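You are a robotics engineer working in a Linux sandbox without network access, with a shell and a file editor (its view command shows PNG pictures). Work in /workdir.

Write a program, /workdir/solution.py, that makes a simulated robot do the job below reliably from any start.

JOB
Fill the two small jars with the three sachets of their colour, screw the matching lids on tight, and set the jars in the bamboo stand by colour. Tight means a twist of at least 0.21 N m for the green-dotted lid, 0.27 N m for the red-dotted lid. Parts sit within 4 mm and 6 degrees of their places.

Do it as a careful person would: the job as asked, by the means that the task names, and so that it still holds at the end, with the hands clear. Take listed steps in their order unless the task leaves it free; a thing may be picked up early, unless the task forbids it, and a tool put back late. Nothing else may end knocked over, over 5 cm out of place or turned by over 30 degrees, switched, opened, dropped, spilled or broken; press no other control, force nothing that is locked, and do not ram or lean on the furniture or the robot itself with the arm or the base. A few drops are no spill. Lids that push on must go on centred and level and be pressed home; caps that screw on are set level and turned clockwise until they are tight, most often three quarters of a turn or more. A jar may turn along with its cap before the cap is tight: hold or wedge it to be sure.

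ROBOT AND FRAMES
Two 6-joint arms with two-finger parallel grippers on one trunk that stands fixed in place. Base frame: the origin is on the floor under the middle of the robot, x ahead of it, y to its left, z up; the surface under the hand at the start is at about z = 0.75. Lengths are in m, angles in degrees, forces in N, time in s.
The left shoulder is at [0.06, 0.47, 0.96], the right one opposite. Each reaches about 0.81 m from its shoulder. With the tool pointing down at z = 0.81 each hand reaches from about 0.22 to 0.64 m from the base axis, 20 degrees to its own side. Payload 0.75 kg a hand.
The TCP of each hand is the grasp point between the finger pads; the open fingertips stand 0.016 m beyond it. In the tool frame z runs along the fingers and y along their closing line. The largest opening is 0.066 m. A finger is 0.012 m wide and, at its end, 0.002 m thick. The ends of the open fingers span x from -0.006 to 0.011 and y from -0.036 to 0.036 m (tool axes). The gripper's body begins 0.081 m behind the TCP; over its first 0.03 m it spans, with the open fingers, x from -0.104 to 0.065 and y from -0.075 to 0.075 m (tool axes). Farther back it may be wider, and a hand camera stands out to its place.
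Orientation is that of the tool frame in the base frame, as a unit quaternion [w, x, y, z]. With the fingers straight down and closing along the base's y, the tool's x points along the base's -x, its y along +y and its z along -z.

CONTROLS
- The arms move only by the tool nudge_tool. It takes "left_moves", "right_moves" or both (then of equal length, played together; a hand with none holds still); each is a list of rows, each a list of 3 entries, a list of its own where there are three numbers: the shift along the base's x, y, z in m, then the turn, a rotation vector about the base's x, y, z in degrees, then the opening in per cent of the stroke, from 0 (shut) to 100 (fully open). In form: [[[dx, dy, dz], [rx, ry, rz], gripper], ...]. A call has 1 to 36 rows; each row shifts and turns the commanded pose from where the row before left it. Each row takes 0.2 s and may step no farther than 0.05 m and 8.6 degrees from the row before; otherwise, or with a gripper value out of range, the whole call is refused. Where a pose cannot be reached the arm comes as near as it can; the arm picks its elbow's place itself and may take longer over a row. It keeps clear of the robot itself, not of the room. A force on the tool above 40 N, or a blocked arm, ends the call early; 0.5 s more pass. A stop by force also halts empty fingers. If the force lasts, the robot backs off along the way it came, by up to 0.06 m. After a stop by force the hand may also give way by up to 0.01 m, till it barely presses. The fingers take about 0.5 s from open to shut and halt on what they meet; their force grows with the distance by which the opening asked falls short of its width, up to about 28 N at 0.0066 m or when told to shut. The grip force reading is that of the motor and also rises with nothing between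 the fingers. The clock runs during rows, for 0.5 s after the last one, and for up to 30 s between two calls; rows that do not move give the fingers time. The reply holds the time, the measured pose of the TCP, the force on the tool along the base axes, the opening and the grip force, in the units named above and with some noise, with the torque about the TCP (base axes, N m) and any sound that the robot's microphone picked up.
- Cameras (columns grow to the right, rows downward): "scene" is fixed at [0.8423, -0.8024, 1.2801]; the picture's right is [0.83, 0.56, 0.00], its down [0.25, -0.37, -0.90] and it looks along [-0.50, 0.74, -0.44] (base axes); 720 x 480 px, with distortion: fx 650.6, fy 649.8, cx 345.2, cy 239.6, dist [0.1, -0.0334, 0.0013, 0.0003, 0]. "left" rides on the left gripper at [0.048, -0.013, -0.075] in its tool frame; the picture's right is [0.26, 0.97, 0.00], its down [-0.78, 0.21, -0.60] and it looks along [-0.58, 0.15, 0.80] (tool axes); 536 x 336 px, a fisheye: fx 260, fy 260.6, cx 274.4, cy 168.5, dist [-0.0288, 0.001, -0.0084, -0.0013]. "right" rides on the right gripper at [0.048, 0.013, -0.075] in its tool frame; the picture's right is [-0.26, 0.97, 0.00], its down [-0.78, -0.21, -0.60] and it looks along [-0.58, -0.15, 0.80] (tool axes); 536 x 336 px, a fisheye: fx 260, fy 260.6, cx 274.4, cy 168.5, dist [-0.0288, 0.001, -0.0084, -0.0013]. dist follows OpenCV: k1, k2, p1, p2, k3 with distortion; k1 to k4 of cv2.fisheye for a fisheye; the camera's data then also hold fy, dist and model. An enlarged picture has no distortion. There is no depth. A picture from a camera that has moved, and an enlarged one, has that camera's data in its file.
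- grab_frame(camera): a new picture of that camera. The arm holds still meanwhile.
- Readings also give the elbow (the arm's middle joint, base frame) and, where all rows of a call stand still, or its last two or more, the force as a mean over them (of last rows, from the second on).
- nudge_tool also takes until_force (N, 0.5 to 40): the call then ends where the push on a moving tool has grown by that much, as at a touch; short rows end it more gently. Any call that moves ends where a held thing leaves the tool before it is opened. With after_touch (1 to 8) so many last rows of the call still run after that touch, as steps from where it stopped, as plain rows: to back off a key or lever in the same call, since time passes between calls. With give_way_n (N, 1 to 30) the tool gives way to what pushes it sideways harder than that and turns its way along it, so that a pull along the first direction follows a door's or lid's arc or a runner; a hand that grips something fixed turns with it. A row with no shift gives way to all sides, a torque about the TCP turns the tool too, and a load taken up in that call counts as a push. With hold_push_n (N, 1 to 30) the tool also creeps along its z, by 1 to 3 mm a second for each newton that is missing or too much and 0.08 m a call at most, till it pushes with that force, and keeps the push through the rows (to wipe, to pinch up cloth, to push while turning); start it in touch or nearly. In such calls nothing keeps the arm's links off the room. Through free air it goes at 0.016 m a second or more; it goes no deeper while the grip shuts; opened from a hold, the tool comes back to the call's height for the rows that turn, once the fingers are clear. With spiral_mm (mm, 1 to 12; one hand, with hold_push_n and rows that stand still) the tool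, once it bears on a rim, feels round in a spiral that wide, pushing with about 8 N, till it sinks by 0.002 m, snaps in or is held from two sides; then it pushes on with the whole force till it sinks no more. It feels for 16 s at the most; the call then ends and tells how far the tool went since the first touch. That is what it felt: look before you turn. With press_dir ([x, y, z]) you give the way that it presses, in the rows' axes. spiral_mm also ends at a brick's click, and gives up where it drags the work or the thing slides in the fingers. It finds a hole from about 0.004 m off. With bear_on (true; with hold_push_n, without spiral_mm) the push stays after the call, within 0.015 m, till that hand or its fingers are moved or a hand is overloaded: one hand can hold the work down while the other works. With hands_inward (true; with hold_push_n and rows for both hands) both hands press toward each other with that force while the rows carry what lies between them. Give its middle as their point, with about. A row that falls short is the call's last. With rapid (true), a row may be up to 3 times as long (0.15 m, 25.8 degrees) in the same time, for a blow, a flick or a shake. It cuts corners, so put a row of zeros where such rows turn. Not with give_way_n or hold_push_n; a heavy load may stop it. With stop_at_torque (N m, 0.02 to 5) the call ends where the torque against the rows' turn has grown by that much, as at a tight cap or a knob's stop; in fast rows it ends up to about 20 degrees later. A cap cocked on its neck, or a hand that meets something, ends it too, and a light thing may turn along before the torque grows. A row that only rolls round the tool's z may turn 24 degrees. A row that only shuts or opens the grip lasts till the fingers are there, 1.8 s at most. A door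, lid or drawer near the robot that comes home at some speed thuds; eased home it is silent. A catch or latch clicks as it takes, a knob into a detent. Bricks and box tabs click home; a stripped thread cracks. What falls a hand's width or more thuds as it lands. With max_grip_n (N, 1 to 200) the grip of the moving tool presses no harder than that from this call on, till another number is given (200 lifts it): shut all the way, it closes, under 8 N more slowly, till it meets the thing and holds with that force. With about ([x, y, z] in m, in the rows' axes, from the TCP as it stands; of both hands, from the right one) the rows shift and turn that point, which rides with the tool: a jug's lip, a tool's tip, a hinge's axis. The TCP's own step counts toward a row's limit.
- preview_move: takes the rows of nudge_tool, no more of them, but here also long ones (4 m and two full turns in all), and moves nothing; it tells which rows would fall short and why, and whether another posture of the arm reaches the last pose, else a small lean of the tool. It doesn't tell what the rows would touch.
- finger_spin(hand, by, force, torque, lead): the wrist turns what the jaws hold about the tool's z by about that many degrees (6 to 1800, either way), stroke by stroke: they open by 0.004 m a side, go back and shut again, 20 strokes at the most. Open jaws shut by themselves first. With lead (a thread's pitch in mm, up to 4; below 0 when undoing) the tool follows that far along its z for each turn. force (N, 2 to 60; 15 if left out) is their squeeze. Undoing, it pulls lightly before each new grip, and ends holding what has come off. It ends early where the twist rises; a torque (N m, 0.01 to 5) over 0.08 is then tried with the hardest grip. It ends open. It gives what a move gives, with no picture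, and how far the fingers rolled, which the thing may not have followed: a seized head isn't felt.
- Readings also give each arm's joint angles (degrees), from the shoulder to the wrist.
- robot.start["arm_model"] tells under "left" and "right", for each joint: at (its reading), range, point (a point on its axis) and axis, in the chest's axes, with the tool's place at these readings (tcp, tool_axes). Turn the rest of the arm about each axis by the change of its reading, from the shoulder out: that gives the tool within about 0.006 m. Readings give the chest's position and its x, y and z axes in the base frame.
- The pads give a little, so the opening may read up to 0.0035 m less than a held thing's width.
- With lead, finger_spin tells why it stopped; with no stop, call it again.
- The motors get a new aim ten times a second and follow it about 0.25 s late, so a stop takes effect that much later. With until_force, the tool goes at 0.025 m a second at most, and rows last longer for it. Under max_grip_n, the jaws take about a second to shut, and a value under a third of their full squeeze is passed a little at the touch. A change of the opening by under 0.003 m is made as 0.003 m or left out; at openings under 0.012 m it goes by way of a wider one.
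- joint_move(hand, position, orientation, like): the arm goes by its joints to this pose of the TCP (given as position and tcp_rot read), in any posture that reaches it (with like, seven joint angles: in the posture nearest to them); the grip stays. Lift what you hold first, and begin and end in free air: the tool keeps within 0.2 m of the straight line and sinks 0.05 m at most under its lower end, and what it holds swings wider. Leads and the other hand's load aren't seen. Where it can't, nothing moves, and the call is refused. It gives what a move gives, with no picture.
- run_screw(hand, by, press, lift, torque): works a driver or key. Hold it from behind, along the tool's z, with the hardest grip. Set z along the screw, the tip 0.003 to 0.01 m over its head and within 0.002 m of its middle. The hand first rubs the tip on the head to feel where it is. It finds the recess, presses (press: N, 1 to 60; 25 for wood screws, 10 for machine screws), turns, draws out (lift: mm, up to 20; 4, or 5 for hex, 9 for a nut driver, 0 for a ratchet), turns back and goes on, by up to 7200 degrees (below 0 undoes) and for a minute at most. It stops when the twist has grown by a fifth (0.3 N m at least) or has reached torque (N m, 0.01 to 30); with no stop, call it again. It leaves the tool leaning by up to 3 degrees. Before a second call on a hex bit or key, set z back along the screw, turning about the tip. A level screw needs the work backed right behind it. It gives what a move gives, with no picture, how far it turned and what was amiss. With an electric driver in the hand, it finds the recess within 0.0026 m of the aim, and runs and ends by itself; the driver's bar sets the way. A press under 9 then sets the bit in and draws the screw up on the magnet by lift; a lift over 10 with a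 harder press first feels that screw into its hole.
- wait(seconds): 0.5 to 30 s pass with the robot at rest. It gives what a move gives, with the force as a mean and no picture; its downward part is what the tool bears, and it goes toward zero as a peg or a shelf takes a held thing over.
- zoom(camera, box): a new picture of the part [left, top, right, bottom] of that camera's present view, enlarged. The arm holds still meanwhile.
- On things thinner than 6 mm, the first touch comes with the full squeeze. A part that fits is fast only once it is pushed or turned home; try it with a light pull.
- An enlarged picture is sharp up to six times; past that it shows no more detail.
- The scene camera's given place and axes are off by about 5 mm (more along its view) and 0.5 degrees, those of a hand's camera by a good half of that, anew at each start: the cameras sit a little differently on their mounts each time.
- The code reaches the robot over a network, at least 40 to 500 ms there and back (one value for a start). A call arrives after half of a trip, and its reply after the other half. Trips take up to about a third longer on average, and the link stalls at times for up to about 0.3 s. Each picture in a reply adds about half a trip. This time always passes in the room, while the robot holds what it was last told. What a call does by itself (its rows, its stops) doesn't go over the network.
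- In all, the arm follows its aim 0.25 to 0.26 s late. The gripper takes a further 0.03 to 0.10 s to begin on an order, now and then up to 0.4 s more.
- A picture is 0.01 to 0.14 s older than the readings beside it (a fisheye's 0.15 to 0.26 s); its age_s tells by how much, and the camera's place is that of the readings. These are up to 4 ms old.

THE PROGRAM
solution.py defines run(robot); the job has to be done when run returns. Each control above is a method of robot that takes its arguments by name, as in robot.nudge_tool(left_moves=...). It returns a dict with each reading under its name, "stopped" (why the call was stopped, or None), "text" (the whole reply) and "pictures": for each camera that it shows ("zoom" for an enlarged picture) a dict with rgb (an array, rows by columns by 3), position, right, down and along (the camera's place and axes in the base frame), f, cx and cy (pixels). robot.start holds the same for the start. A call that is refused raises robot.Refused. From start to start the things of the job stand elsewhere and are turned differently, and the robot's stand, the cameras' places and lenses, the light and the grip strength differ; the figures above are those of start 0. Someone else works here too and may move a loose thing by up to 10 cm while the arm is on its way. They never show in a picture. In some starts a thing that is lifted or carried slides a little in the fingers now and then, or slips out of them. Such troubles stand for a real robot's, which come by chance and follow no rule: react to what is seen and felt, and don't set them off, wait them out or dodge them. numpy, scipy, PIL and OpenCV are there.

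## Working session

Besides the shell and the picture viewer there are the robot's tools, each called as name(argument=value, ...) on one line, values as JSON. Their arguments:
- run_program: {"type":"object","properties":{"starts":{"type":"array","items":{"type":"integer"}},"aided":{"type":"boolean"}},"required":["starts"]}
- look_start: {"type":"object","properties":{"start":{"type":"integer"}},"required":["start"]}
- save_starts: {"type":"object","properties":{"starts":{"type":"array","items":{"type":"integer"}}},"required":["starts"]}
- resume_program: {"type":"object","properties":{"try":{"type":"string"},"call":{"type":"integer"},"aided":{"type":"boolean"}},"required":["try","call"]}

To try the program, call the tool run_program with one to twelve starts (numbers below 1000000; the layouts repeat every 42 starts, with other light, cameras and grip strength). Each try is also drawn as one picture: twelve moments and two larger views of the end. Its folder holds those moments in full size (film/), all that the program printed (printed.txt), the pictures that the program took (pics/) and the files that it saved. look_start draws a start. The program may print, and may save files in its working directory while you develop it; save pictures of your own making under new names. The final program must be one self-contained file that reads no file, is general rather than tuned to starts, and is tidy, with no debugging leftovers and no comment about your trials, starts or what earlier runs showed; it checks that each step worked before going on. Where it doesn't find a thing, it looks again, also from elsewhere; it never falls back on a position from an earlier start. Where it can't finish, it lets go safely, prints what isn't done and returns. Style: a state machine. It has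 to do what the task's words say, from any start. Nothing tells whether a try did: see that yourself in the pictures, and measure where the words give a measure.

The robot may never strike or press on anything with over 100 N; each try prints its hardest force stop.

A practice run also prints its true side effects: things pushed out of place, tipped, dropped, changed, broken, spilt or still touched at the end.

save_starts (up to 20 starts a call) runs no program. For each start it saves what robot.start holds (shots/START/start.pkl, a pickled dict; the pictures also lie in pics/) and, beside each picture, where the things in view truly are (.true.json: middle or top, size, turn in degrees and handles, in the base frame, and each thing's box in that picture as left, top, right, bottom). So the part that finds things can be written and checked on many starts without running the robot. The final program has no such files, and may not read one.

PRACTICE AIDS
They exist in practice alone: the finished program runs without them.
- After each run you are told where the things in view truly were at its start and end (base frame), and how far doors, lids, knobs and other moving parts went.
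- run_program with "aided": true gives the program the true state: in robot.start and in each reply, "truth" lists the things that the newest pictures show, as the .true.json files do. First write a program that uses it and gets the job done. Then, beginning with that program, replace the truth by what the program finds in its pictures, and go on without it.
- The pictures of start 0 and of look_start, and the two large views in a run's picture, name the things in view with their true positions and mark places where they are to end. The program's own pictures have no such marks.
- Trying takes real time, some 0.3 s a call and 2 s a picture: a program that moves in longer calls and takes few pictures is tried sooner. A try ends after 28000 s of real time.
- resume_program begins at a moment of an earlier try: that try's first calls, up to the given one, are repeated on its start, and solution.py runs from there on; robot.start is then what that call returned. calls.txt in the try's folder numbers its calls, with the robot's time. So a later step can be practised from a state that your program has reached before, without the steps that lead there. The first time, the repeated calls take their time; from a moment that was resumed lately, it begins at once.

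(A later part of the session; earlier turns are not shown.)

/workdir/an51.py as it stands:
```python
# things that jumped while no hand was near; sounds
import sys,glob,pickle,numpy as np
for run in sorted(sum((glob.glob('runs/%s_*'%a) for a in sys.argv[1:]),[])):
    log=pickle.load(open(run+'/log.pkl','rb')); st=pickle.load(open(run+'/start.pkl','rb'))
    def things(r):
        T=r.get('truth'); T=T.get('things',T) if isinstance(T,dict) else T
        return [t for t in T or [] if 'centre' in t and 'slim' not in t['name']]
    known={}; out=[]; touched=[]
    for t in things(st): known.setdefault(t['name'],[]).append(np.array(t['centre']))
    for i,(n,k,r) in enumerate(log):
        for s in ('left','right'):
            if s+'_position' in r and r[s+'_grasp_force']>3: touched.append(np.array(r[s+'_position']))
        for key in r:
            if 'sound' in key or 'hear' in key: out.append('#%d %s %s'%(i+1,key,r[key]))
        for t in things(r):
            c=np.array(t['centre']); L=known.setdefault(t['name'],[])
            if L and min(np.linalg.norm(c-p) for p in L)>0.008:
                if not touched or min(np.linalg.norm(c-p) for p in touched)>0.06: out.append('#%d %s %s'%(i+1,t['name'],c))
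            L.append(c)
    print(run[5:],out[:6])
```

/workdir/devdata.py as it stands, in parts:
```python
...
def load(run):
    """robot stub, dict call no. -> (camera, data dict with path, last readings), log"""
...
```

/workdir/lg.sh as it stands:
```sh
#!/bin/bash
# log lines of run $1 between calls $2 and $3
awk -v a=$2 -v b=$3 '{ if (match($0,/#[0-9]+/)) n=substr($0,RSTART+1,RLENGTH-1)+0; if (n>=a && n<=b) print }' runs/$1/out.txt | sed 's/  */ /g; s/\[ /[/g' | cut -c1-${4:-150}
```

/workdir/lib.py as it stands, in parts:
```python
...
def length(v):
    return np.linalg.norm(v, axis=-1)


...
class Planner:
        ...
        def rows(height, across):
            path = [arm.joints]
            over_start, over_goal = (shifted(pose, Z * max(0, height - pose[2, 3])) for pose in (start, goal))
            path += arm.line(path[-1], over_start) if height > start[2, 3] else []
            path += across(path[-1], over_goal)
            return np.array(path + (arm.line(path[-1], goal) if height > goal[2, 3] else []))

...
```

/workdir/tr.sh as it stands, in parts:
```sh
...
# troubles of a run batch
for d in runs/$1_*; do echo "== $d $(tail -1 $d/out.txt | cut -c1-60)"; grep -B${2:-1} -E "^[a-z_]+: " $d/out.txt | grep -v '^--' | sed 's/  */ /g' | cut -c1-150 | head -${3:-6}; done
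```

run_program(starts=[0,5,7,11,13,14,15,16,18,19], aided=true)

```text
start 0: the program ran to its end; ended at 1141 s after 584 calls; force stops 0; side effects: none; picture: runs/021_start0/film.png
truly, at the start (base frame, m): bamboo jar stand middle [0.583, -0.164, 0.762], turned -24.0 degrees; small jar middle [0.546, -0.4, 0.817], turned -121.0 degrees; slim tea sachet middle [0.367, 0.037, 0.816], turned -97.0 degrees; slim tea sachet middle [0.354, -0.074, 0.816], turned -97.0 degrees; slim tea sachet middle [0.404, -0.024, 0.816], turned -97.0 degrees; small jar middle [0.507, -0.303, 0.817], turned 137.0 degrees; slim tea sachet middle [0.361, -0.018, 0.816], turned -97.0 degrees; slim tea sachet middle [0.411, 0.032, 0.816], turned -97.0 degrees; slim tea sachet middle [0.397, -0.079, 0.816], turned -97.0 degrees; green-dotted lid middle [0.418, -0.262, 0.758], turned -85.0 degrees; red-dotted lid middle [0.371, -0.359, 0.758], turned -94.0 degrees; sachet rack middle [0.382, -0.021, 0.775], turned -97.0 degrees; cereal bowl middle [0.68, -0.33, 0.784], turned -90.0 degrees; kitchen scale tare button middle [0.607, 0.041, 0.769], slid to -0.0 (shut 0.0, open 0.002)
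truly, at the end (base frame, m): bamboo jar stand middle [0.583, -0.164, 0.762], turned -24.0 degrees; small jar middle [0.346, -0.152, 0.817], turned -83.0 degrees; slim tea sachet middle [0.355, -0.144, 0.815], turned -49.0 degrees; slim tea sachet middle [0.345, -0.157, 0.815], turned -56.0 degrees; slim tea sachet middle [0.351, -0.153, 0.815], turned -56.0 degrees; small jar middle [0.525, -0.314, 0.817], turned 125.0 degrees; slim tea sachet middle [0.526, -0.314, 0.815], turned -83.0 degrees; slim tea sachet middle [0.533, -0.312, 0.815], turned -83.0 degrees; slim tea sachet middle [0.518, -0.315, 0.815], turned -84.0 degrees; green-dotted lid middle [0.344, -0.36, 0.758], turned 5.0 degrees; red-dotted lid middle [0.525, -0.314, 0.879], turned 47.0 degrees; sachet rack middle [0.382, -0.021, 0.775], turned -97.0 degrees
truly, parts that move: kitchen scale tare button slides from 0 (shut) to 2 (open) mm: -0 at the start, -0 to -0 on the way, -0 at the end; top desk pedestal drawer slides from 0 (shut) to 455 (open) mm: 0 at the start, 0 to 0 on the way, 0 at the end
troubles 7 left 0 1 2

start 5: the program ran to its end; ended at 923 s after 515 calls; force stops 0; side effects: none; picture: runs/021_start5/film.png
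truly, at the start (base frame, m): bamboo jar stand middle [0.5, 0.017, 0.762], turned 175.0 degrees; small jar middle [0.531, -0.272, 0.817], turned -44.0 degrees; slim tea sachet middle [0.497, 0.237, 0.816], turned -90.0 degrees; slim tea sachet middle [0.497, 0.125, 0.816], turned -90.0 degrees; slim tea sachet middle [0.541, 0.182, 0.816], turned -90.0 degrees; small jar middle [0.59, -0.158, 0.817], turned -19.0 degrees; slim tea sachet middle [0.497, 0.181, 0.816], turned -90.0 degrees; slim tea sachet middle [0.541, 0.238, 0.816], turned -90.0 degrees; slim tea sachet middle [0.541, 0.126, 0.816], turned -90.0 degrees; green-dotted lid middle [0.499, -0.103, 0.758], turned -108.0 degrees; red-dotted lid middle [0.445, -0.265, 0.758], turned -90.0 degrees; sachet rack middle [0.519, 0.181, 0.775], turned -90.0 degrees; kitchen scale tare button middle [0.657, 0.14, 0.769], slid to -0.0 (shut 0.0, open 0.002); kitchen scale middle [0.74, 0.2, 0.759], turned -87.0 degrees
truly, at the end (base frame, m): bamboo jar stand middle [0.5, 0.017, 0.762], turned 175.0 degrees; small jar middle [0.548, 0.013, 0.822], turned -50.0 degrees; slim tea sachet middle [0.56, 0.019, 0.82], turned -60.0 degrees; slim tea sachet middle [0.544, 0.014, 0.82], turned -56.0 degrees; slim tea sachet middle [0.552, 0.016, 0.82], turned -58.0 degrees; small jar middle [0.453, 0.022, 0.822], turned 4.0 degrees; slim tea sachet middle [0.454, 0.028, 0.82], turned -48.0 degrees; slim tea sachet middle [0.462, 0.03, 0.82], turned -48.0 degrees; slim tea sachet middle [0.452, 0.019, 0.82], turned -47.0 degrees; green-dotted lid middle [0.548, 0.013, 0.884], turned 88.0 degrees; red-dotted lid middle [0.453, 0.022, 0.884], turned 92.0 degrees; sachet rack middle [0.519, 0.181, 0.775], turned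 -90.0 degrees
truly, parts that move: kitchen scale tare button slides from 0 (shut) to 2 (open) mm: -0 at the start, -0 to -0 on the way, -0 at the end; top desk pedestal drawer slides from 0 (shut) to 455 (open) mm: 0 at the start, 0 to 0 on the way, 0 at the end; dial turns from 0 (shut) to 355 (open) degrees: 0 at the start, 0 to 0 on the way, 0 at the end
troubles 0 left 0 0 0

start 7: the program ran to its end; ended at 1017 s after 544 calls; force stops 0; side effects: none; picture: runs/021_start7/film.png
truly, at the start (base frame, m): bamboo jar stand middle [0.563, -0.069, 0.762], turned -19.0 degrees; small jar middle [0.556, -0.323, 0.817], turned 14.0 degrees; slim tea sachet middle [0.373, 0.115, 0.816], turned -101.0 degrees; slim tea sachet middle [0.353, 0.004, 0.816], turned -101.0 degrees; slim tea sachet middle [0.406, 0.051, 0.816], turned -101.0 degrees; small jar middle [0.556, -0.192, 0.817], turned -86.0 degrees; slim tea sachet middle [0.363, 0.059, 0.816], turned -101.0 degrees; slim tea sachet middle [0.417, 0.106, 0.816], turned -101.0 degrees; slim tea sachet middle [0.396, -0.004, 0.816], turned -101.0 degrees; green-dotted lid middle [0.395, -0.211, 0.758], turned -91.0 degrees; red-dotted lid middle [0.388, -0.297, 0.758], turned -94.0 degrees; sachet rack middle [0.385, 0.055, 0.775], turned -101.0 degrees; kitchen scale tare button middle [0.607, 0.09, 0.769], slid to -0.0 (shut 0.0, open 0.002); kitchen scale middle [0.69, 0.15, 0.759], turned -87.0 degrees
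truly, at the end (base frame, m): bamboo jar stand middle [0.564, -0.069, 0.762], turned -19.0 degrees; small jar middle [0.52, -0.053, 0.822], turned 39.0 degrees; slim tea sachet middle [0.531, -0.049, 0.82], turned -69.0 degrees; slim tea sachet middle [0.517, -0.056, 0.82], turned -72.0 degrees; slim tea sachet middle [0.523, -0.05, 0.82], turned -69.0 degrees; small jar middle [0.61, -0.085, 0.822], turned -89.0 degrees; slim tea sachet middle [0.612, -0.087, 0.82], turned -78.0 degrees; slim tea sachet middle [0.619, -0.083, 0.82], turned -78.0 degrees; slim tea sachet middle [0.604, -0.086, 0.82], turned -78.0 degrees; green-dotted lid middle [0.52, -0.053, 0.884], turned 58.0 degrees; red-dotted lid middle [0.61, -0.085, 0.884], turned 29.0 degrees; sachet rack middle [0.385, 0.055, 0.775], turned -101.0 degrees
truly, parts that move: kitchen scale tare button slides from 0 (shut) to 2 (open) mm: -0 at the start, -0 to -0 on the way, -0 at the end; top desk pedestal drawer slides from 0 (shut) to 455 (open) mm: 0 at the start, 0 to 0 on the way, 0 at the end; printer print button slides from 0 (shut) to 2 (open) mm: -0 at the start, -0 to -0 on the way, -0 at the end
troubles 0 left 0 0 0

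start 11: the program ran to its end; ended at 1016 s after 523 calls; force stops 0; side effects: none; picture: runs/021_start11/film.png
truly, at the start (base frame, m): bamboo jar stand middle [0.447, -0.108, 0.762], turned -42.0 degrees; small jar middle [0.49, -0.377, 0.817], turned -135.0 degrees; slim tea sachet middle [0.34, 0.191, 0.816], turned -79.0 degrees; slim tea sachet middle [0.361, 0.081, 0.816], turned -79.0 degrees; slim tea sachet middle [0.393, 0.144, 0.816], turned -79.0 degrees; small jar middle [0.493, -0.265, 0.817], turned -156.0 degrees; slim tea sachet middle [0.35, 0.136, 0.816], turned -79.0 degrees; slim tea sachet middle [0.383, 0.199, 0.816], turned -79.0 degrees; slim tea sachet middle [0.404, 0.089, 0.816], turned -79.0 degrees; green-dotted lid middle [0.307, -0.281, 0.758], turned -73.0 degrees; red-dotted lid middle [0.376, -0.379, 0.758], turned -83.0 degrees; sachet rack middle [0.372, 0.14, 0.775], turned -79.0 degrees; kitchen scale tare button middle [0.557, 0.041, 0.769], slid to -0.0 (shut 0.0, open 0.002); kitchen scale middle [0.64, 0.1, 0.759], turned -87.0 degrees
truly, at the end (base frame, m): bamboo jar stand middle [0.447, -0.108, 0.762], turned -42.0 degrees; small jar middle [0.413, -0.075, 0.822], turned -76.0 degrees; slim tea sachet middle [0.419, -0.066, 0.82], turned -32.0 degrees; slim tea sachet middle [0.409, -0.078, 0.82], turned -34.0 degrees; slim tea sachet middle [0.412, -0.071, 0.82], turned -32.0 degrees; small jar middle [0.482, -0.138, 0.822], turned -144.0 degrees; slim tea sachet middle [0.484, -0.14, 0.82], turned -89.0 degrees; slim tea sachet middle [0.491, -0.138, 0.82], turned -89.0 degrees; slim tea sachet middle [0.476, -0.139, 0.82], turned -89.0 degrees; green-dotted lid middle [0.413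, -0.075, 0.884], turned 98.0 degrees; red-dotted lid middle [0.482, -0.138, 0.884], turned 155.0 degrees; sachet rack middle [0.372, 0.14, 0.775], turned -79.0 degrees
truly, parts that move: kitchen scale tare button slides from 0 (shut) to 2 (open) mm: -0 at the start, -0 to -0 on the way, -0 at the end; printer print button slides from 0 (shut) to 2 (open) mm: -0 at the start, -0 to -0 on the way, -0 at the end
troubles 0 left 0 0 0

start 13: the program ran to its end; ended at 961 s after 555 calls; force stops 0; side effects: none; picture: runs/021_start13/film.png
truly, at the start (base frame, m): bamboo jar stand middle [0.547, -0.003, 0.762], turned -27.0 degrees; small jar middle [0.443, -0.296, 0.817], turned -12.0 degrees; slim tea sachet middle [0.38, 0.258, 0.816], turned -112.0 degrees; slim tea sachet middle [0.337, 0.154, 0.816], turned -112.0 degrees; slim tea sachet middle [0.399, 0.189, 0.816], turned -112.0 degrees; small jar middle [0.452, -0.148, 0.817], turned 151.0 degrees; slim tea sachet middle [0.359, 0.206, 0.816], turned -112.0 degrees; slim tea sachet middle [0.421, 0.241, 0.816], turned -112.0 degrees; slim tea sachet middle [0.378, 0.137, 0.816], turned -112.0 degrees; green-dotted lid middle [0.348, -0.139, 0.758], turned -87.0 degrees; red-dotted lid middle [0.317, -0.242, 0.758], turned -103.0 degrees; sachet rack middle [0.379, 0.198, 0.775], turned -112.0 degrees; kitchen scale tare button middle [0.557, 0.14, 0.769], slid to -0.0 (shut 0.0, open 0.002); cereal bowl middle [0.63, -0.23, 0.784], turned -90.0 degrees; kitchen scale middle [0.64, 0.2, 0.759], turned -87.0 degrees; big white box middle [0.641, 0.515, 0.827], turned -92.0 degrees
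truly, at the end (base frame, m): bamboo jar stand middle [0.547, -0.003, 0.762], turned -27.0 degrees; small jar middle [0.507, 0.019, 0.822], turned -3.0 degrees; slim tea sachet middle [0.518, 0.024, 0.82], turned -64.0 degrees; slim tea sachet middle [0.506, 0.015, 0.82], turned -64.0 degrees; slim tea sachet middle [0.513, 0.018, 0.82], turned -64.0 degrees; small jar middle [0.59, -0.024, 0.822], turned 121.0 degrees; slim tea sachet middle [0.592, -0.024, 0.82], turned -71.0 degrees; slim tea sachet middle [0.599, -0.02, 0.82], turned -71.0 degrees; slim tea sachet middle [0.585, -0.026, 0.82], turned -71.0 degrees; green-dotted lid middle [0.507, 0.019, 0.884], turned 67.0 degrees; red-dotted lid middle [0.59, -0.024, 0.884], turned 37.0 degrees; sachet rack middle [0.379, 0.197, 0.775], turned -113.0 degrees; kitchen scale tare button middle [0.557, 0.14, 0.769], slid to -0.0 (shut 0.0, open 0.002)
truly, parts that move: kitchen scale tare button slides from 0 (shut) to 2 (open) mm: -0 at the start, -0 to -0 on the way, -0 at the end; top desk pedestal drawer slides from 0 (shut) to 455 (open) mm: 0 at the start, 0 to 0 on the way, 0 at the end; dial turns from 0 (shut) to 355 (open) degrees: 0 at the start, 0 to 0 on the way, 0 at the end; printer print button slides from 0 (shut) to 2 (open) mm: -0 at the start, -0 to -0 on the way, -0 at the end
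troubles 0 left 0 0 0

start 14: the program ran to its end; ended at 1021 s after 580 calls; force stops 0; side effects: none; picture: runs/021_start14/film.png
truly, at the start (base frame, m): bamboo jar stand middle [0.535, -0.008, 0.762], turned -171.0 degrees; small jar middle [0.462, -0.267, 0.817], turned -98.0 degrees; slim tea sachet middle [0.331, 0.285, 0.816], turned -91.0 degrees; slim tea sachet middle [0.328, 0.173, 0.816], turned -91.0 degrees; slim tea sachet middle [0.374, 0.228, 0.816], turned -91.0 degrees; small jar middle [0.503, -0.125, 0.817], turned 4.0 degrees; slim tea sachet middle [0.33, 0.229, 0.816], turned -91.0 degrees; slim tea sachet middle [0.375, 0.284, 0.816], turned -91.0 degrees; slim tea sachet middle [0.372, 0.172, 0.816], turned -91.0 degrees; green-dotted lid middle [0.374, -0.143, 0.758], turned -98.0 degrees; red-dotted lid middle [0.349, -0.226, 0.758], turned -86.0 degrees; sachet rack middle [0.352, 0.229, 0.775], turned -91.0 degrees; kitchen scale tare button middle [0.557, 0.14, 0.769], slid to -0.0 (shut 0.0, open 0.002); cereal bowl middle [0.63, -0.23, 0.784], turned -90.0 degrees; kitchen scale middle [0.64, 0.2, 0.759], turned -87.0 degrees
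truly, at the end (base frame, m): bamboo jar stand middle [0.535, -0.008, 0.762], turned -171.0 degrees; small jar middle [0.582, 0.001, 0.822], turned -88.0 degrees; slim tea sachet middle [0.593, 0.001, 0.82], turned -85.0 degrees; slim tea sachet middle [0.577, -0.004, 0.82], turned -84.0 degrees; slim tea sachet middle [0.585, 0.002, 0.82], turned -84.0 degrees; small jar middle [0.489, -0.014, 0.822], turned -6.0 degrees; slim tea sachet middle [0.491, -0.012, 0.82], turned -63.0 degrees; slim tea sachet middle [0.497, -0.009, 0.82], turned -63.0 degrees; slim tea sachet middle [0.486, -0.019, 0.821], turned -63.0 degrees; green-dotted lid middle [0.582, 0.001, 0.884], turned 36.0 degrees; red-dotted lid middle [0.489, -0.014, 0.884], turned 44.0 degrees; sachet rack middle [0.352, 0.229, 0.775], turned -91.0 degrees; kitchen scale tare button middle [0.557, 0.14, 0.769], slid to -0.0 (shut 0.0, open 0.002)
truly, parts that move: kitchen scale tare button slides from 0 (shut) to 2 (open) mm: -0 at the start, -0 to -0 on the way, -0 at the end; dial turns from 0 (shut) to 355 (open) degrees: 0 at the start, 0 to 0 on the way, 0 at the end; printer print button slides from 0 (shut) to 2 (open) mm: -0 at the start, -0 to -0 on the way, -0 at the end; top desk pedestal drawer slides from 0 (shut) to 455 (open) mm: 0 at the start, 0 to 0 on the way, 0 at the end
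troubles 1 left 0 0 0

start 15: the program ran to its end; ended at 1072 s after 622 calls; force stops 0; side effects: none; picture: runs/021_start15/film.png
truly, at the start (base frame, m): bamboo jar stand middle [0.533, 0.0, 0.762], turned -27.0 degrees; small jar middle [0.487, -0.296, 0.817], turned 51.0 degrees; slim tea sachet middle [0.425, 0.263, 0.816], turned -119.0 degrees; slim tea sachet middle [0.371, 0.166, 0.816], turned -119.0 degrees; slim tea sachet middle [0.436, 0.193, 0.816], turned -119.0 degrees; small jar middle [0.48, -0.144, 0.817], turned 130.0 degrees; slim tea sachet middle [0.398, 0.215, 0.816], turned -119.0 degrees; slim tea sachet middle [0.463, 0.242, 0.816], turned -119.0 degrees; slim tea sachet middle [0.409, 0.144, 0.816], turned -119.0 degrees; green-dotted lid middle [0.345, -0.165, 0.758], turned -90.0 degrees; red-dotted lid middle [0.379, -0.253, 0.758], turned -69.0 degrees; sachet rack middle [0.417, 0.204, 0.775], turned -119.0 degrees; kitchen scale tare button middle [0.557, 0.141, 0.769], slid to -0.0 (shut 0.0, open 0.002); kitchen scale middle [0.64, 0.2, 0.759], turned -87.0 degrees; big white box middle [0.641, 0.515, 0.827], turned -92.0 degrees; cereal bowl middle [0.63, -0.23, 0.784], turned -90.0 degrees
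truly, at the end (base frame, m): bamboo jar stand middle [0.533, 0.0, 0.762], turned -27.0 degrees; small jar middle [0.298, -0.042, 0.817], turned 92.0 degrees; slim tea sachet middle [0.305, -0.031, 0.815], turned 147.0 degrees; slim tea sachet middle [0.3, -0.045, 0.815], turned -33.0 degrees; slim tea sachet middle [0.304, -0.039, 0.815], turned -33.0 degrees; small jar middle [0.576, -0.021, 0.822], turned 105.0 degrees; slim tea sachet middle [0.577, -0.022, 0.82], turned -87.0 degrees; slim tea sachet middle [0.584, -0.02, 0.82], turned -87.0 degrees; slim tea sachet middle [0.564, -0.021, 0.82], turned -87.0 degrees; green-dotted lid middle [0.298, -0.042, 0.879], turned 61.0 degrees; red-dotted lid middle [0.576, -0.021, 0.884], turned 34.0 degrees; sachet rack middle [0.417, 0.204, 0.775], turned -119.0 degrees; kitchen scale tare button middle [0.557, 0.141, 0.769], slid to -0.0 (shut 0.0, open 0.002)
truly, parts that move: kitchen scale tare button slides from 0 (shut) to 2 (open) mm: -0 at the start, -0 to -0 on the way, -0 at the end; top desk pedestal drawer slides from 0 (shut) to 455 (open) mm: 0 at the start, 0 to 0 on the way, 0 at the end; printer print button slides from 0 (shut) to 2 (open) mm: -0 at the start, -0 to -0 on the way, -0 at the end
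troubles 7 left 0 0 1

start 16: the program ran to its end; ended at 855 s after 512 calls; force stops 0; side effects: none; picture: runs/021_start16/film.png
truly, at the start (base frame, m): bamboo jar stand middle [0.416, -0.055, 0.762], turned -139.0 degrees; small jar middle [0.5, -0.353, 0.817], turned 116.0 degrees; slim tea sachet middle [0.347, 0.198, 0.816], turned -91.0 degrees; slim tea sachet middle [0.345, 0.086, 0.816], turned -91.0 degrees; slim tea sachet middle [0.39, 0.141, 0.816], turned -91.0 degrees; small jar middle [0.495, -0.203, 0.817], turned 147.0 degrees; slim tea sachet middle [0.346, 0.142, 0.816], turned -91.0 degrees; slim tea sachet middle [0.391, 0.197, 0.816], turned -91.0 degrees; slim tea sachet middle [0.389, 0.085, 0.816], turned -91.0 degrees; green-dotted lid middle [0.345, -0.265, 0.758], turned -90.0 degrees; red-dotted lid middle [0.377, -0.363, 0.758], turned -90.0 degrees; sachet rack middle [0.368, 0.141, 0.775], turned -91.0 degrees; kitchen scale tare button middle [0.557, 0.04, 0.769], slid to -0.0 (shut 0.0, open 0.002); kitchen scale middle [0.64, 0.1, 0.759], turned -87.0 degrees
truly, at the end (base frame, m): bamboo jar stand middle [0.417, -0.055, 0.762], turned -139.0 degrees; small jar middle [0.453, -0.024, 0.822], turned 78.0 degrees; slim tea sachet middle [0.465, -0.026, 0.82], turned -100.0 degrees; slim tea sachet middle [0.448, -0.02, 0.82], turned -102.0 degrees; slim tea sachet middle [0.454, -0.028, 0.82], turned -103.0 degrees; small jar middle [0.382, -0.087, 0.822], turned -169.0 degrees; slim tea sachet middle [0.388, -0.086, 0.82], turned -40.0 degrees; slim tea sachet middle [0.389, -0.076, 0.82], turned -33.0 degrees; slim tea sachet middle [0.383, -0.091, 0.82], turned -40.0 degrees; green-dotted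 lid middle [0.453, -0.024, 0.884], turned 16.0 degrees; red-dotted lid middle [0.382, -0.087, 0.884], turned 100.0 degrees; sachet rack middle [0.368, 0.141, 0.775], turned -91.0 degrees
truly, parts that move: kitchen scale tare button slides from 0 (shut) to 2 (open) mm: -0 at the start, -0 to -0 on the way, -0 at the end; printer print button slides from 0 (shut) to 2 (open) mm: -0 at the start, -0 to -0 on the way, -0 at the end
troubles 0 left 0 0 0

start 18: the program ran to its end; ended at 552 s after 285 calls; force stops 0; side effects: none; picture: runs/021_start18/film.png
truly, at the start (base frame, m): bamboo jar stand middle [0.544, -0.033, 0.762], turned -164.0 degrees; small jar middle [0.439, -0.337, 0.817], turned 44.0 degrees; slim tea sachet middle [0.392, 0.208, 0.816], turned -81.0 degrees; slim tea sachet middle [0.41, 0.097, 0.816], turned -81.0 degrees; slim tea sachet middle [0.445, 0.16, 0.816], turned -81.0 degrees; small jar middle [0.461, -0.201, 0.817], turned 53.0 degrees; slim tea sachet middle [0.401, 0.152, 0.816], turned -81.0 degrees; slim tea sachet middle [0.435, 0.215, 0.816], turned -81.0 degrees; slim tea sachet middle [0.454, 0.104, 0.816], turned -81.0 degrees; green-dotted lid middle [0.33, -0.218, 0.758], turned -85.0 degrees; red-dotted lid middle [0.332, -0.302, 0.758], turned -84.0 degrees; sachet rack middle [0.423, 0.156, 0.775], turned -81.0 degrees; kitchen scale tare button middle [0.557, 0.09, 0.769], slid to -0.0 (shut 0.0, open 0.002); kitchen scale middle [0.64, 0.15, 0.759], turned -87.0 degrees; cereal bowl middle [0.63, -0.28, 0.784], turned -90.0 degrees
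truly, at the end (base frame, m): bamboo jar stand middle [0.544, -0.033, 0.762], turned -164.0 degrees; small jar middle [0.498, -0.248, 0.779], turned -40.0 degrees; slim tea sachet middle [0.393, 0.209, 0.816], turned -81.0 degrees; slim tea sachet middle [0.41, 0.097, 0.816], turned -81.0 degrees; slim tea sachet middle [0.445, 0.16, 0.816], turned -81.0 degrees; small jar middle [0.46, -0.201, 0.817], turned 53.0 degrees; slim tea sachet middle [0.402, 0.153, 0.816], turned -81.0 degrees; slim tea sachet middle [0.436, 0.215, 0.816], turned -81.0 degrees; slim tea sachet middle [0.454, 0.104, 0.816], turned -81.0 degrees; green-dotted lid middle [0.33, -0.218, 0.758], turned -85.0 degrees; red-dotted lid middle [0.332, -0.302, 0.758], turned -84.0 degrees; sachet rack middle [0.423, 0.156, 0.775], turned -81.0 degrees
truly, parts that move: kitchen scale tare button slides from 0 (shut) to 2 (open) mm: -0 at the start, -0 to -0 on the way, -0 at the end; top desk pedestal drawer slides from 0 (shut) to 455 (open) mm: 0 at the start, 0 to 0 on the way, 0 at the end
troubles 7 left 2 2 2

start 19: the program ran to its end; ended at 1066 s after 524 calls; force stops 0; side effects: none; picture: runs/021_start19/film.png
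truly, at the start (base frame, m): bamboo jar stand middle [0.458, -0.15, 0.762], turned 149.0 degrees; small jar middle [0.433, -0.424, 0.817], turned 134.0 degrees; slim tea sachet middle [0.398, 0.096, 0.816], turned -80.0 degrees; slim tea sachet middle [0.418, -0.014, 0.816], turned -80.0 degrees; slim tea sachet middle [0.451, 0.049, 0.816], turned -80.0 degrees; small jar middle [0.466, -0.322, 0.817], turned 56.0 degrees; slim tea sachet middle [0.408, 0.041, 0.816], turned -80.0 degrees; slim tea sachet middle [0.441, 0.104, 0.816], turned -80.0 degrees; slim tea sachet middle [0.461, -0.006, 0.816], turned -80.0 degrees; green-dotted lid middle [0.369, -0.303, 0.758], turned -105.0 degrees; red-dotted lid middle [0.341, -0.45, 0.758], turned -79.0 degrees; sachet rack middle [0.429, 0.045, 0.775], turned -80.0 degrees; kitchen scale tare button middle [0.557, -0.01, 0.769], slid to -0.0 (shut 0.0, open 0.002); cereal bowl middle [0.63, -0.38, 0.784], turned -90.0 degrees; kitchen scale middle [0.64, 0.05, 0.759], turned -87.0 degrees
truly, at the end (base frame, m): bamboo jar stand middle [0.458, -0.15, 0.762], turned 149.0 degrees; small jar middle [0.5, -0.174, 0.822], turned 120.0 degrees; slim tea sachet middle [0.511, -0.174, 0.82], turned -94.0 degrees; slim tea sachet middle [0.495, -0.174, 0.82], turned -97.0 degrees; slim tea sachet middle [0.503, -0.173, 0.82], turned -97.0 degrees; small jar middle [0.419, -0.126, 0.822], turned 95.0 degrees; slim tea sachet middle [0.421, -0.128, 0.82], turned -74.0 degrees; slim tea sachet middle [0.427, -0.123, 0.82], turned -74.0 degrees; slim tea sachet middle [0.412, -0.128, 0.82], turned -74.0 degrees; green-dotted lid middle [0.5, -0.174, 0.884], turned 38.0 degrees; red-dotted lid middle [0.419, -0.126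, 0.884], turned 99.0 degrees; sachet rack middle [0.429, 0.045, 0.775], turned -80.0 degrees
truly, parts that move: kitchen scale tare button slides from 0 (shut) to 2 (open) mm: -0 at the start, -0 to -0 on the way, -0 at the end; top desk pedestal drawer slides from 0 (shut) to 455 (open) mm: 0 at the start, 0 to 0 on the way, 0 at the end; printer power button slides from 0 (shut) to 2 (open) mm: -0 at the start, -0 to -0 on the way, -0 at the end; printer print button slides from 0 (shut) to 2 (open) mm: -0 at the start, -0 to -0 on the way, -0 at the end
troubles 0 left 0 0 0
```

```bash
cd /workdir; for s in 0 14 15 18; do echo == $s; grep -B2 -E "^[a-z_]+: " runs/021_start$s/out.txt | grep -v '^--' | sed 's/  */ /g; s/\[ /[/g' | cut -c1-150 | head -12; done; python an51.py 021
```

```text
== 0
 #416 sight l green jar NO cov 0.69 odd 9.3 saw [0.6 -1.5 1.2] now [346.3 -150.5 0.1] y62 t0.0 ERR [-0.7 -1.5 -0.9] tilt 2/0.0
 #417 sight r green-dotted lid NO cov 1.00 odd 18.8 saw [5.4 -7.3 8. ] now [346.4 -150.5 121.6] y62 t0.0 ERR [-2.6 7.5 -7.4] tilt 27/0.0
screw_lid: the green-dotted lid isn't seen on its jar
 #443 sight r green-dotted lid NO cov 0.11 odd -1.0 saw [11.7 -0. 6.2] now [346.9 -151.8 121.5] y62 t0.0 ERR [2.9 208.2 121.5] tilt 180/0.0
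 #444 sight r green-dotted lid NO cov 0.00 odd -1.0 saw [10.3 1.6 -5.4] now [346.9 -151.8 121.5] y62 t0.0 ERR [2.9 208.2 121.5] tilt 180/0.0
pick_lid: the green-dotted lid isn't where it was
 #469 sight r green-dotted lid NO cov 0.16 odd -1.0 saw [12.9 0.4 2.7] now [346.6 -151.8 121.6] y62 t0.0 ERR [2.6 208.2 121.6] tilt 180/0.0
 #470 sight r green-dotted lid NO cov 0.25 odd -1.0 saw [12.1 3.3 2.5] now [346.6 -151.8 121.6] y62 t0.0 ERR [2.6 208.2 121.6] tilt 180/0.0
pick_lid: the green-dotted lid isn't where it was
 #501 sight r green-dotted lid NO cov 0.15 odd -1.0 saw [11. 1. -2.7] now [346.7 -152.2 121.6] y61 t0.0 ERR [2.7 207.8 121.6] tilt 180/0.0
 #502 sight r green-dotted lid NO cov 0.14 odd -1.0 saw [11.6 2.6 -1.7] now [346.7 -152.2 121.6] y61 t0.0 ERR [2.7 207.8 121.6] tilt 180/0.0
pick_lid: the green-dotted lid isn't where it was
== 14
 #407 touch r [0.2 2.2 5.1] [0.5 -0.1 0. ] F [5.1, 9.0, 6.9]
 #408 touch r [-1.1 -0.2 -2.3] [-0.1 0. 0.3] F [1.4, 4.8, 0.9]
set_lid: the green-dotted lid hasn't gone over the neck
== 15
 #378 sight r red jar NO cov 0.00 odd -1.0 saw [10. 4.7 1.7] now [506.5 -186.7 49.2] y26 t4.1 ERR [9.5 -1.4 47. ] tilt 5/4.1
 #379 sight r red jar NO cov 0.17 odd -1.0 saw [7.3 -9.8 -23.9] now [506.5 -186.7 49.2] y26 t4.1 ERR [9.5 -1.3 47. ] tilt 5/4.1
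put_jar: the red jar has slipped out
 #547 sight r green jar OK cov 0.73 odd 1.5 saw [0.2 0.2 1.1] now [302.4 -42.9 -0.1] y75 t0.0 ERR [4.4 -0.9 -0.1] tilt 0/0.0
 #548 settle r 1 calls [1.7 4. 3.3] [0.4 -0.5 -0.1] q [49. 38. 137. -32. -81. 3.]
take_jar: the right arm was stopped: row 1 (row 1: the arm would meet the robot's body; short by 0.006 m and 1.0 degrees)
#558 take_jar green jar t 945 open 66.0 66.0
 #561 sight r stand OK cov 0.83 odd 4.0 saw [0.6 -1.1 -0.8] now [538.1 -4. 0.3] y-27 t0.1 ERR [5.1 -4. 0.3] tilt 0/0.1
take_jar: the right arm was stopped: row 1 (row 1: the arm would meet the robot's body; short by 0.005 m and 0.0 degrees)
#573 take_jar green jar t 976 open 66.0 66.0
 #576 sight r stand OK cov 0.90 odd 3.7 saw [-0.4 -0.6 -0.3] now [538.2 -4.1 0.3] y-27 t0.2 ERR [5.2 -4.1 0.3] tilt 0/0.2
take_jar: the right arm was stopped: row 17 (row 17: the arm can't take that pose from this posture; short by 0.008 m and 2.0 degrees)
== 18
 #91 sight r sachet NO cov 0.25 odd -1.0 saw [-6.4 6.1 1.1] now [353.9 -15.5 190.9] y-34 t28.0 ERR [14.2 6.4 0.9] tilt 64/28.0
 #92 sight r sachet NO cov 0.49 odd -1.0 saw [-5.6 18.1 23.1] now [353.9 -15.5 190.9] y-34 t28.0 ERR [14.2 6.4 0.9] tilt 64/28.0
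insert_sachet: the sachet isn't seen over the jar
 #130 sight r sachet NO cov 0.32 odd -1.0 saw [-5.8 5.1 0.4] now [358.7 -9.9 186.6] y-33 t28.3 ERR [14.6 7.4 1.4] tilt 64/28.3
 #131 sight r sachet NO cov 0.48 odd -1.0 saw [-5.1 16.3 20.6] now [358.7 -9.9 186.6] y-33 t28.3 ERR [14.6 7.4 0.4] tilt 64/28.3
insert_sachet: the sachet isn't seen over the jar
 #170 sight r sachet NO cov 0.27 odd -1.0 saw [-2.6 7.1 9. ] now [353.3 -14.1 188.4] y-34 t26.9 ERR [13.2 6.9 1.9] tilt 66/26.9
 #171 sight r sachet NO cov 0.47 odd -1.0 saw [-2.7 12.3 18.1] now [353.3 -14.1 188.4] y-34 t26.9 ERR [13.2 6.9 1.9] tilt 66/26.9
insert_sachet: the sachet isn't seen over the jar
#204 choose_step green jar t 414 open 6.0 56.7
#204 present_jar green jar t 414 open 6.0 56.7
present_jar: the right arm was stopped: stopped in row 10 (right hand): the held thing left the tool; the commanded pose is now the measured one
021_start0 []
021_start11 []
021_start13 []
021_start14 []
021_start15 ['#377 small jar [ 0.493 -0.188  0.819]']
021_start16 []
021_start18 ['#205 heard thud', '#205 small jar [ 0.511 -0.26   0.779]', '#206 small jar [ 0.518 -0.265  0.779]', '#207 small jar [ 0.498 -0.248  0.779]']
021_start19 []
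021_start5 []
021_start7 []
```

```bash
cd /workdir && ./lg.sh 021_start0 362 420 210; echo; ./lg.sh 021_start14 385 410 150
```

```text
 #362 touch r [0.5 -0.3 0.7] [0.2 0.1 0.1] F [-0.2, -1.4, -3.6]
 #363 sight r green jar OK cov 0.72 odd 0.4 saw [-0.7 -1.3 0.2] now [345.7 -150.5 0. ] y62 t0.0 ERR [-0.3 -0.5 0. ] tilt 0/0.0
#363 choose_step green jar t 710 open 65.9 65.9
#363 steady_jar green jar t 710 open 65.9 65.9
 #368 sight l green jar OK cov 0.84 odd 0.8 saw [-0.4 0.2 0. ] now [345.5 -150.2 0. ] y62 t0.0 ERR [-0.5 -0.2 0. ] tilt 0/0.0
 #371 settle l 3 calls [0. -0.2 0.3] [-0.2 0.1 -0.2] q [-66. 49. 97. 3. -49. 3.]
 #372 settle l 1 calls [-0.3 -0.2 0.2] [-0.1 0.3 -0.1] q [-66. 55. 83. 3. -42. 3.]
 #374 sight l green jar OK cov 0.80 odd 1.1 saw [-0. -0.3 0.2] now [345.7 -150.4 0. ] y63 t0.0 ERR [-0.3 -0.4 0. ] tilt 0/0.0
#374 pick_lid green jar t 737 open 57.2 65.9
 #377 sight r green-dotted lid OK cov 1.00 odd 1.1 saw [0.1 0.8 -0.7] now [418. -262.8 0.1] y0 t0.0 ERR [-0. -0.8 0.1] tilt 0/0.0
 #378 settle r 1 calls [0. -0. -0.2] [-0.2 0.1 0.2] q [30. 26. 104. -0. 49. 15.]
 #379 settle r 1 calls [-0.5 -0.2 -0.1] [-0.1 -0. 0. ] q [30. 31. 105. 0. 43. 16.]
 #381 touch r [0.3 -0. 0.4] [-0.1 -0.1 -0.1] F [3.8, 1.4, -1.6]
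 #382 sight r green-dotted lid OK cov 1.00 odd 0.2 saw [0.4 0. 0.7] now [418.7 -262.7 31.1] y15 t0.2 ERR [0.6 -0.7 0.1] tilt 0/0.2
#382 set_lid green jar t 751 open 57.0 57.4
 #384 sight r green jar OK cov 0.85 odd 2.5 saw [0.3 -0.5 1.1] now [346.3 -150.5 0.1] y62 t0.0 ERR [0.3 -0.5 0.1] tilt 0/0.0
 #385 sight r green-dotted lid OK cov 1.00 odd 0.2 saw [-0.1 0.1 -0.1] now [395.9 -171.2 251.2] y158 t20.0 ERR [-0.5 -0.2 0.8] tilt 20/20.0
 #387 sight r green-dotted lid OK cov 1.00 odd 0.2 saw [0.8 -0.7 0.2] now [346.9 -151.1 156.9] y-162 t0.3 ERR [-0.1 -0.2 -0.1] tilt 0/0.3
 #389 settle r 2 calls [0.5 -0. 0. ] [-0.1 0. 0. ] q [48. 18. 94. 0. 67. -150.]
 #390 touch r [1.6 0.2 6.2] [0.5 -0.6 0.1] F [-0.7, -2.1, 2.0]
#390 screw_lid green jar t 769 open 57.0 57.4
 #412 twist [(-70, 0.36), (-67, 0.36), (-64, 0.32), (-61, 0.35), (-58, 0.32), (-55, 0.36), (-52, 0.46), (-50, 0.46)] sank 1.7 open 0.0574 0.0572
 #415 touch r [-0.1 -0.2 -0.4] [-0.1 -0.3 -0. ] F [1.5, 2.4, -0.9]
 #416 sight l green jar NO cov 0.69 odd 9.3 saw [0.6 -1.5 1.2] now [346.3 -150.5 0.1] y62 t0.0 ERR [-0.7 -1.5 -0.9] tilt 2/0.0
 #417 sight r green-dotted lid NO cov 1.00 odd 18.8 saw [5.4 -7.3 8. ] now [346.4 -150.5 121.6] y62 t0.0 ERR [-2.6 7.5 -7.4] tilt 27/0.0
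screw_lid: the green-dotted lid isn't seen on its jar
 TRUE bamboo jar stand [583. -164. 12.] -24.0 0
 TRUE small jar [347. -149. 68.] -85.0 2
 TRUE slim tea sachet [357. -141. 66.] -51.0 90
 TRUE slim tea sachet [347. -153. 66.] -54.0 90
 TRUE slim tea sachet [353. -149. 66.] -54.0 90
 TRUE small jar [525. -314. 67.] 125.0 0
 TRUE slim tea sachet [526. -314. 65.] -83.0 94
 TRUE slim tea sachet [533. -312. 65.] -83.0 94
 TRUE slim tea sachet [518. -315. 65.] -84.0 93
 TRUE green-dotted lid [349. -158. 137.] 0.0 27
 TRUE red-dotted lid [525. -314. 129.] 47.0 0
 TRUE sachet rack [382. -21. 25.] -97.0 0
#418 recover green jar t 796 open 57.2 65.9
 #420 touch l [0.6 0.6 1. ] [-0.2 0. 0.1] F [0.0, -1.1, -0.7]
#420 find_again green jar t 802 open 65.9 65.9

 #386 sight r green-dotted lid OK cov 1.00 odd 0.2 saw [-0.6 0.6 0.1] now [284.3 -40.2 156. ] y-148 t0.3 ERR [-4.7 0.8 2. ] tilt 0/0.3
 #391 settle r 5 calls [-0.1 0.3 -0.3] [-0.1 0.1 0.2] q [63. 30. 77. -2. 73. -150.]
 #392 touch r [1. 3.3 12.1] [1.1 -0.6 0.2] F [3.6, 8.9, 14.0]
 #393 touch r [0.6 1.6 5. ] [0.7 -0.5 0.3] F [-1.7, -1.9, 1.7]
 #394 touch r [-0.2 1.1 5. ] [0.7 -0.3 0.6] F [-4.3, -7.2, -1.1]
 #395 touch r [1. 0.9 5. ] [0.5 -0.3 0. ] F [-1.1, -3.0, 1.3]
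 #396 touch r [2.5 2.1 4.9] [0.9 -0.6 0.3] F [4.3, 6.9, 4.9]
 #397 touch r [1.9 2.9 5. ] [0.9 -0.6 0.4] F [-0.9, 0.1, 1.1]
 #398 touch r [0.5 2.4 5.1] [0.8 -0.6 0.6] F [-1.0, -3.4, -0.3]
 #399 touch r [-0.3 2.3 5. ] [0.2 -0.2 0.4] F [2.0, 2.6, 3.5]
 #400 touch r [0.8 1.4 4.9] [0.4 -0.3 0.4] F [0.8, 1.6, 3.1]
 #401 touch r [2.8 0.6 4.9] [0.7 -0.5 0.3] F [1.6, 2.0, 1.9]
 #402 touch r [5. 0.4 4.9] [0.6 -0.6 0.3] F [4.2, 6.2, 2.9]
 #403 touch r [5.9 0. 5.1] [0.5 -0.8 0.1] F [5.8, 5.1, 3.4]
 #404 touch r [5.3 1.1 5. ] [0.6 -0.9 0.2] F [5.7, 6.0, 4.5]
 #405 touch r [3.6 2.4 4.9] [0.8 -0.7 0.4] F [3.4, 1.3, 1.1]
 #406 touch r [1.6 2.7 4.8] [0.8 -0.6 0.6] F [-0.1, 0.9, 2.7]
 #407 touch r [0.2 2.2 5.1] [0.5 -0.1 0. ] F [5.1, 9.0, 6.9]
 #408 touch r [-1.1 -0.2 -2.3] [-0.1 0. 0.3] F [1.4, 4.8, 0.9]
set_lid: the green-dotted lid hasn't gone over the neck
 TRUE bamboo jar stand [535. -8. 12.] -171.0 0
 TRUE small jar [291. -43. 67.] -49.0 0
 TRUE slim tea sachet [297. -36. 65.] -40.0 95
 TRUE slim tea sachet [287. -48. 65.] -40.0 95
 TRUE slim tea sachet [290. -40. 65.] -40.0 95
 TRUE small jar [500. -224. 67.] -16.0 0
 TRUE slim tea sachet [503. -223. 65.] -72.0 95
 TRUE slim tea sachet [510. -221. 65.] -72.0 95
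 TRUE slim tea sachet [497. -228. 66.] -72.0 95
 TRUE green-dotted lid [288. -41. 160.] 83.0 1
 TRUE red-dotted lid [500. -224. 129.] 34.0 0
 TRUE sachet rack [352. 229. 25.] -91.0 0
#409 recover green jar t 716 open 56.6 57.5
```

```bash
cd /workdir; ./lg.sh 021_start15 362 384 150 | grep -v TRUE; echo; ./lg.sh 021_start18 70 93 150 | grep -v TRUE;  grep -E "^#[0-9]+ " runs/021_start18/out.txt | sed -n 1,32p | cut -d' ' -f1,2,5,6 | tr '\n' ';'
```

```text
 #363 sight r red jar OK cov 0.72 odd 1.3 saw [0.7 0.5 0.8] now [316.3 -82.5 -0.4] y67 t0.1 ERR [4.3 -2.4 -0.4] tilt 0/0.1
 #370 settle r 7 calls [0.6 0.5 1.2] [-0. -0.4 -0.1] q [44. 36. 143. -33. -84. 1.]
 #371 settle r 1 calls [0. -0.5 0.4] [-0.1 0. -0.1] q [48. 38. 135. -29. -78. 4.]
 #373 touch r [-0.9 -2.4 -3.6] [-0.3 0.3 -0.2] F [1.6, 1.1, -6.3]
 #374 sight r red jar OK cov 0.62 odd 0.6 saw [0.8 1.3 1. ] now [315.9 -84.1 21.9] y71 t0.5 ERR [5.1 -1.6 -0.1] tilt 0/0.5
#374 choose_step red jar t 634 open 66.0 57.2
#374 put_jar red jar t 634 open 66.0 57.2
 #376 sight r red jar OK cov 0.61 odd 0.2 saw [0.6 -0.2 -0.2] now [315.8 -84.3 21.9] y71 t0.3 ERR [5. -1.6 -0.1] tilt 0/0.3
 #378 sight r red jar NO cov 0.00 odd -1.0 saw [10. 4.7 1.7] now [506.5 -186.7 49.2] y26 t4.1 ERR [9.5 -1.4 47. ] tilt 5/4.1
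 #379 sight r red jar NO cov 0.17 odd -1.0 saw [7.3 -9.8 -23.9] now [506.5 -186.7 49.2] y26 t4.1 ERR [9.5 -1.3 47. ] tilt 5/4.1
put_jar: the red jar has slipped out
#380 recover red jar t 643 open 66.0 58.3
 #381 sight r red jar NO cov 0.00 odd -1.0 saw [11.8 5.6 6.2] now [506.4 -186.8 49.2] y26 t4.1 ERR [9.4 -1.4 47. ] tilt 5/4.1
 #382 sight r red jar NO cov 0.19 odd -1.0 saw [5.8 -10.8 -25. ] now [506.4 -186.8 49.2] y26 t4.1 ERR [9.4 -1.4 47. ] tilt 5/4.1
 #384 touch r [-2.5 -3.1 -7.2] [-1. 1.2 -0.5] F [-1.1, 0.4, -4.0]
#384 find_again red jar t 648 open 66.0 66.0

 #70 settle r 1 calls [0.4 0.6 0.5] [0.1 0. 0.1] q [-8. 39. 150. -50. -90. -5.]
 #73 settle r 3 calls [-0.4 0.5 -0.7] [0.1 0.1 0.1] q [0. 39. 144. -41. -87. -1.]
 #75 touch r [-0.7 -0.3 -0.6] [-0.2 0.1 -0. ] F [-1.2, 0.2, -2.1]
 #76 sight r green jar OK cov 0.84 odd 0.3 saw [-0.2 -0.4 0.6] now [433.7 -335.2 24.7] y41 t0.8 ERR [-3.8 1.6 -0.3] tilt 0/0.8
#76 choose_step green jar t 120 open 66.0 56.9
#76 present_jar green jar t 120 open 66.0 56.9
 #78 sight r green jar OK cov 0.81 odd 1.6 saw [-0.2 0.1 0.1] now [309.5 -62.4 33. ] y72 t23.5 ERR [-4.2 2. 0.5] tilt 23/23.5
#78 pick_sachet green jar t 129 open 66.0 56.7
 #81 sight l rack OK cov 0.91 odd 1.2 saw [-0.5 -0.1 0.7] now [433.9 164.7 0.2] y-80 t0.0 ERR [10.9 8.7 0.2] tilt 0/0.0
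 #82 settle l 0 calls [0.7 -0.4 -0. ] [0. -0.2 -0.1] q [-27. 10. 113. -37. 43. 72.]
 #84 settle l 2 calls [-0.6 -0.1 -0.2] [-0.1 0.2 -0. ] q [-27. 15. 116. -42. 38. 79.]
 #86 touch l [-0.5 -0.6 0.1] [0.1 -0.1 -0.3] F [0.0, 0.4, -2.1]
#86 insert_sachet green jar t 151 open 6.0 56.7
 #88 sight r green jar OK cov 0.83 odd 0.2 saw [-0.1 0.3 0.3] now [310.9 -62.4 34.3] y72 t23.5 ERR [-5. 2.1 0.7] tilt 23/23.5
 #89 sight l green jar NO cov 0.00 odd -1.0 saw [-2.8 -3. -10.6] now [310.9 -62.4 34.3] y72 t23.5 ERR [-5. 2.1 0.7] tilt 23/23.5
 #91 sight r sachet NO cov 0.25 odd -1.0 saw [-6.4 6.1 1.1] now [353.9 -15.5 190.9] y-34 t28.0 ERR [14.2 6.4 0.9] tilt 64/28.0
 #92 sight r sachet NO cov 0.49 odd -1.0 saw [-5.6 18.1 23.1] now [353.9 -15.5 190.9] y-34 t28.0 ERR [14.2 6.4 0.9] tilt 64/28.0
insert_sachet: the sachet isn't seen over the jar
#93 recover green jar t 160 open 6.0 56.7
#0 survey 0 open;#64 choose_step 88 open;#64 take_jar t 88;#76 choose_step t 120;#76 present_jar t 120;#78 pick_sachet t 129;#86 insert_sachet t 151;#93 recover t 160;#94 find_again t 160;#100 recover t 183;#100 find_again t 183;#112 choose_step t 205;#112 take_jar t 205;#123 choose_step t 231;#123 present_jar t 231;#125 pick_sachet t 240;#125 insert_sachet t 240;#132 recover t 249;#133 find_again t 249;#140 recover t 274;#140 find_again t 274;#152 choose_step t 297;#152 take_jar t 297;#163 choose_step t 322;#163 present_jar t 322;#165 pick_sachet t 331;#165 insert_sachet t 331;#172 recover t 340;#173 find_again t 340;#179 recover t 363;#179 find_again t 363;#191 choose_step t 386;
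```

```bash
cd /workdir && cat > an53.py <<'EOF'
from devdata import *
import sys
r,pics,log=load('runs/'+sys.argv[1])
for i in range(int(sys.argv[2]),int(sys.argv[3])+1):
    n,k,rep=log[i-1]
    if n!='nudge_tool': continue
    side='right' if 'right_moves' in k else 'left'; rows=np.array([x[0] for x in k[side+'_moves']])
    print(i,side,len(rows),'rows t',rep['time_s'],'pos',np.array(rep[side+'_position'])*1000,'open',rep[side+'_opening'],'grip',rep[side+'_grasp_force'],'peak z',np.cumsum(rows[:,2]).max().round(3),'vmax',(length(rows).max()/0.2).round(2),rep['stopped'],rep.get('heard'))
EOF
python an53.py 021_start15 366 378; python an53.py 021_start18 200 206;  python an53.py 021_start15 546 549
```

```text
366 right 4 rows t 623.0 pos [ 269.7 -114.6  849.3] open 0.066 grip 0.0 peak z 0.006 vmax 0.03 None None
367 right 4 rows t 624.4 pos [ 269.7 -114.7  849.3] open 0.066 grip 0.1 peak z 0.006 vmax 0.03 None None
368 right 4 rows t 625.8 pos [ 269.6 -115.   850.6] open 0.066 grip 0.1 peak z -0.0 vmax 0.02 None None
369 right 4 rows t 627.2 pos [ 269.5 -116.6  845.6] open 0.066 grip 0.0 peak z -0.001 vmax 0.05 None None
370 right 4 rows t 628.6 pos [ 270.4 -116.2  849.9] open 0.066 grip 0.0 peak z 0.006 vmax 0.03 None None
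371 right 9 rows t 631.0 pos [283.1 -74.6 843.5] open 0.066 grip 0.0 peak z -0.004 vmax 0.05 None None
372 right 3 rows t 632.5 pos [282.9 -74.6 843.7] open 0.0572 grip 24.0 peak z 0.0 vmax 0.0 None None
373 right 6 rows t 634.3 pos [282.3 -77.  864.7] open 0.0572 grip 23.4 peak z 0.03 vmax 0.06 None None
375 left 4 rows t 635.9 pos [ 228.5  309.1 1019.8] open 0.066 grip 0.0 peak z 0.009 vmax 0.05 None None
377 right 17 rows t 643.4 pos [ 475.3 -163.5  893.4] open 0.0583 grip 23.7 peak z 0.035 vmax 0.15 None None
200 right 4 rows t 408.1 pos [ 429.2 -333.7  835.2] open 0.066 grip 0.0 peak z 0.007 vmax 0.03 None None
201 right 4 rows t 409.9 pos [ 429.8 -333.6  836.8] open 0.066 grip 0.1 peak z 0.006 vmax 0.03 None None
202 right 3 rows t 411.7 pos [ 429.9 -333.5  836.8] open 0.0567 grip 26.1 peak z 0.0 vmax 0.0 None None
203 right 6 rows t 413.9 pos [ 428.7 -333.9  859. ] open 0.0567 grip 26.3 peak z 0.029 vmax 0.06 None None
205 right 35 rows t 418.3 pos [ 417.7 -301.7 1005.6] open 0.0 grip 20.6 peak z 0.152 vmax 0.16 stopped in row 10 (right hand): the held thing left the tool; the commanded pose is now the measured one thud
546 right 4 rows t 928.9 pos [260.2 -76.1 844.7] open 0.066 grip 0.1 peak z -0.008 vmax 0.07 None None
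548 right 4 rows t 929.9 pos [260.1 -76.4 844.8] open 0.066 grip 0.0 peak z -0.003 vmax 0.07 None None
```

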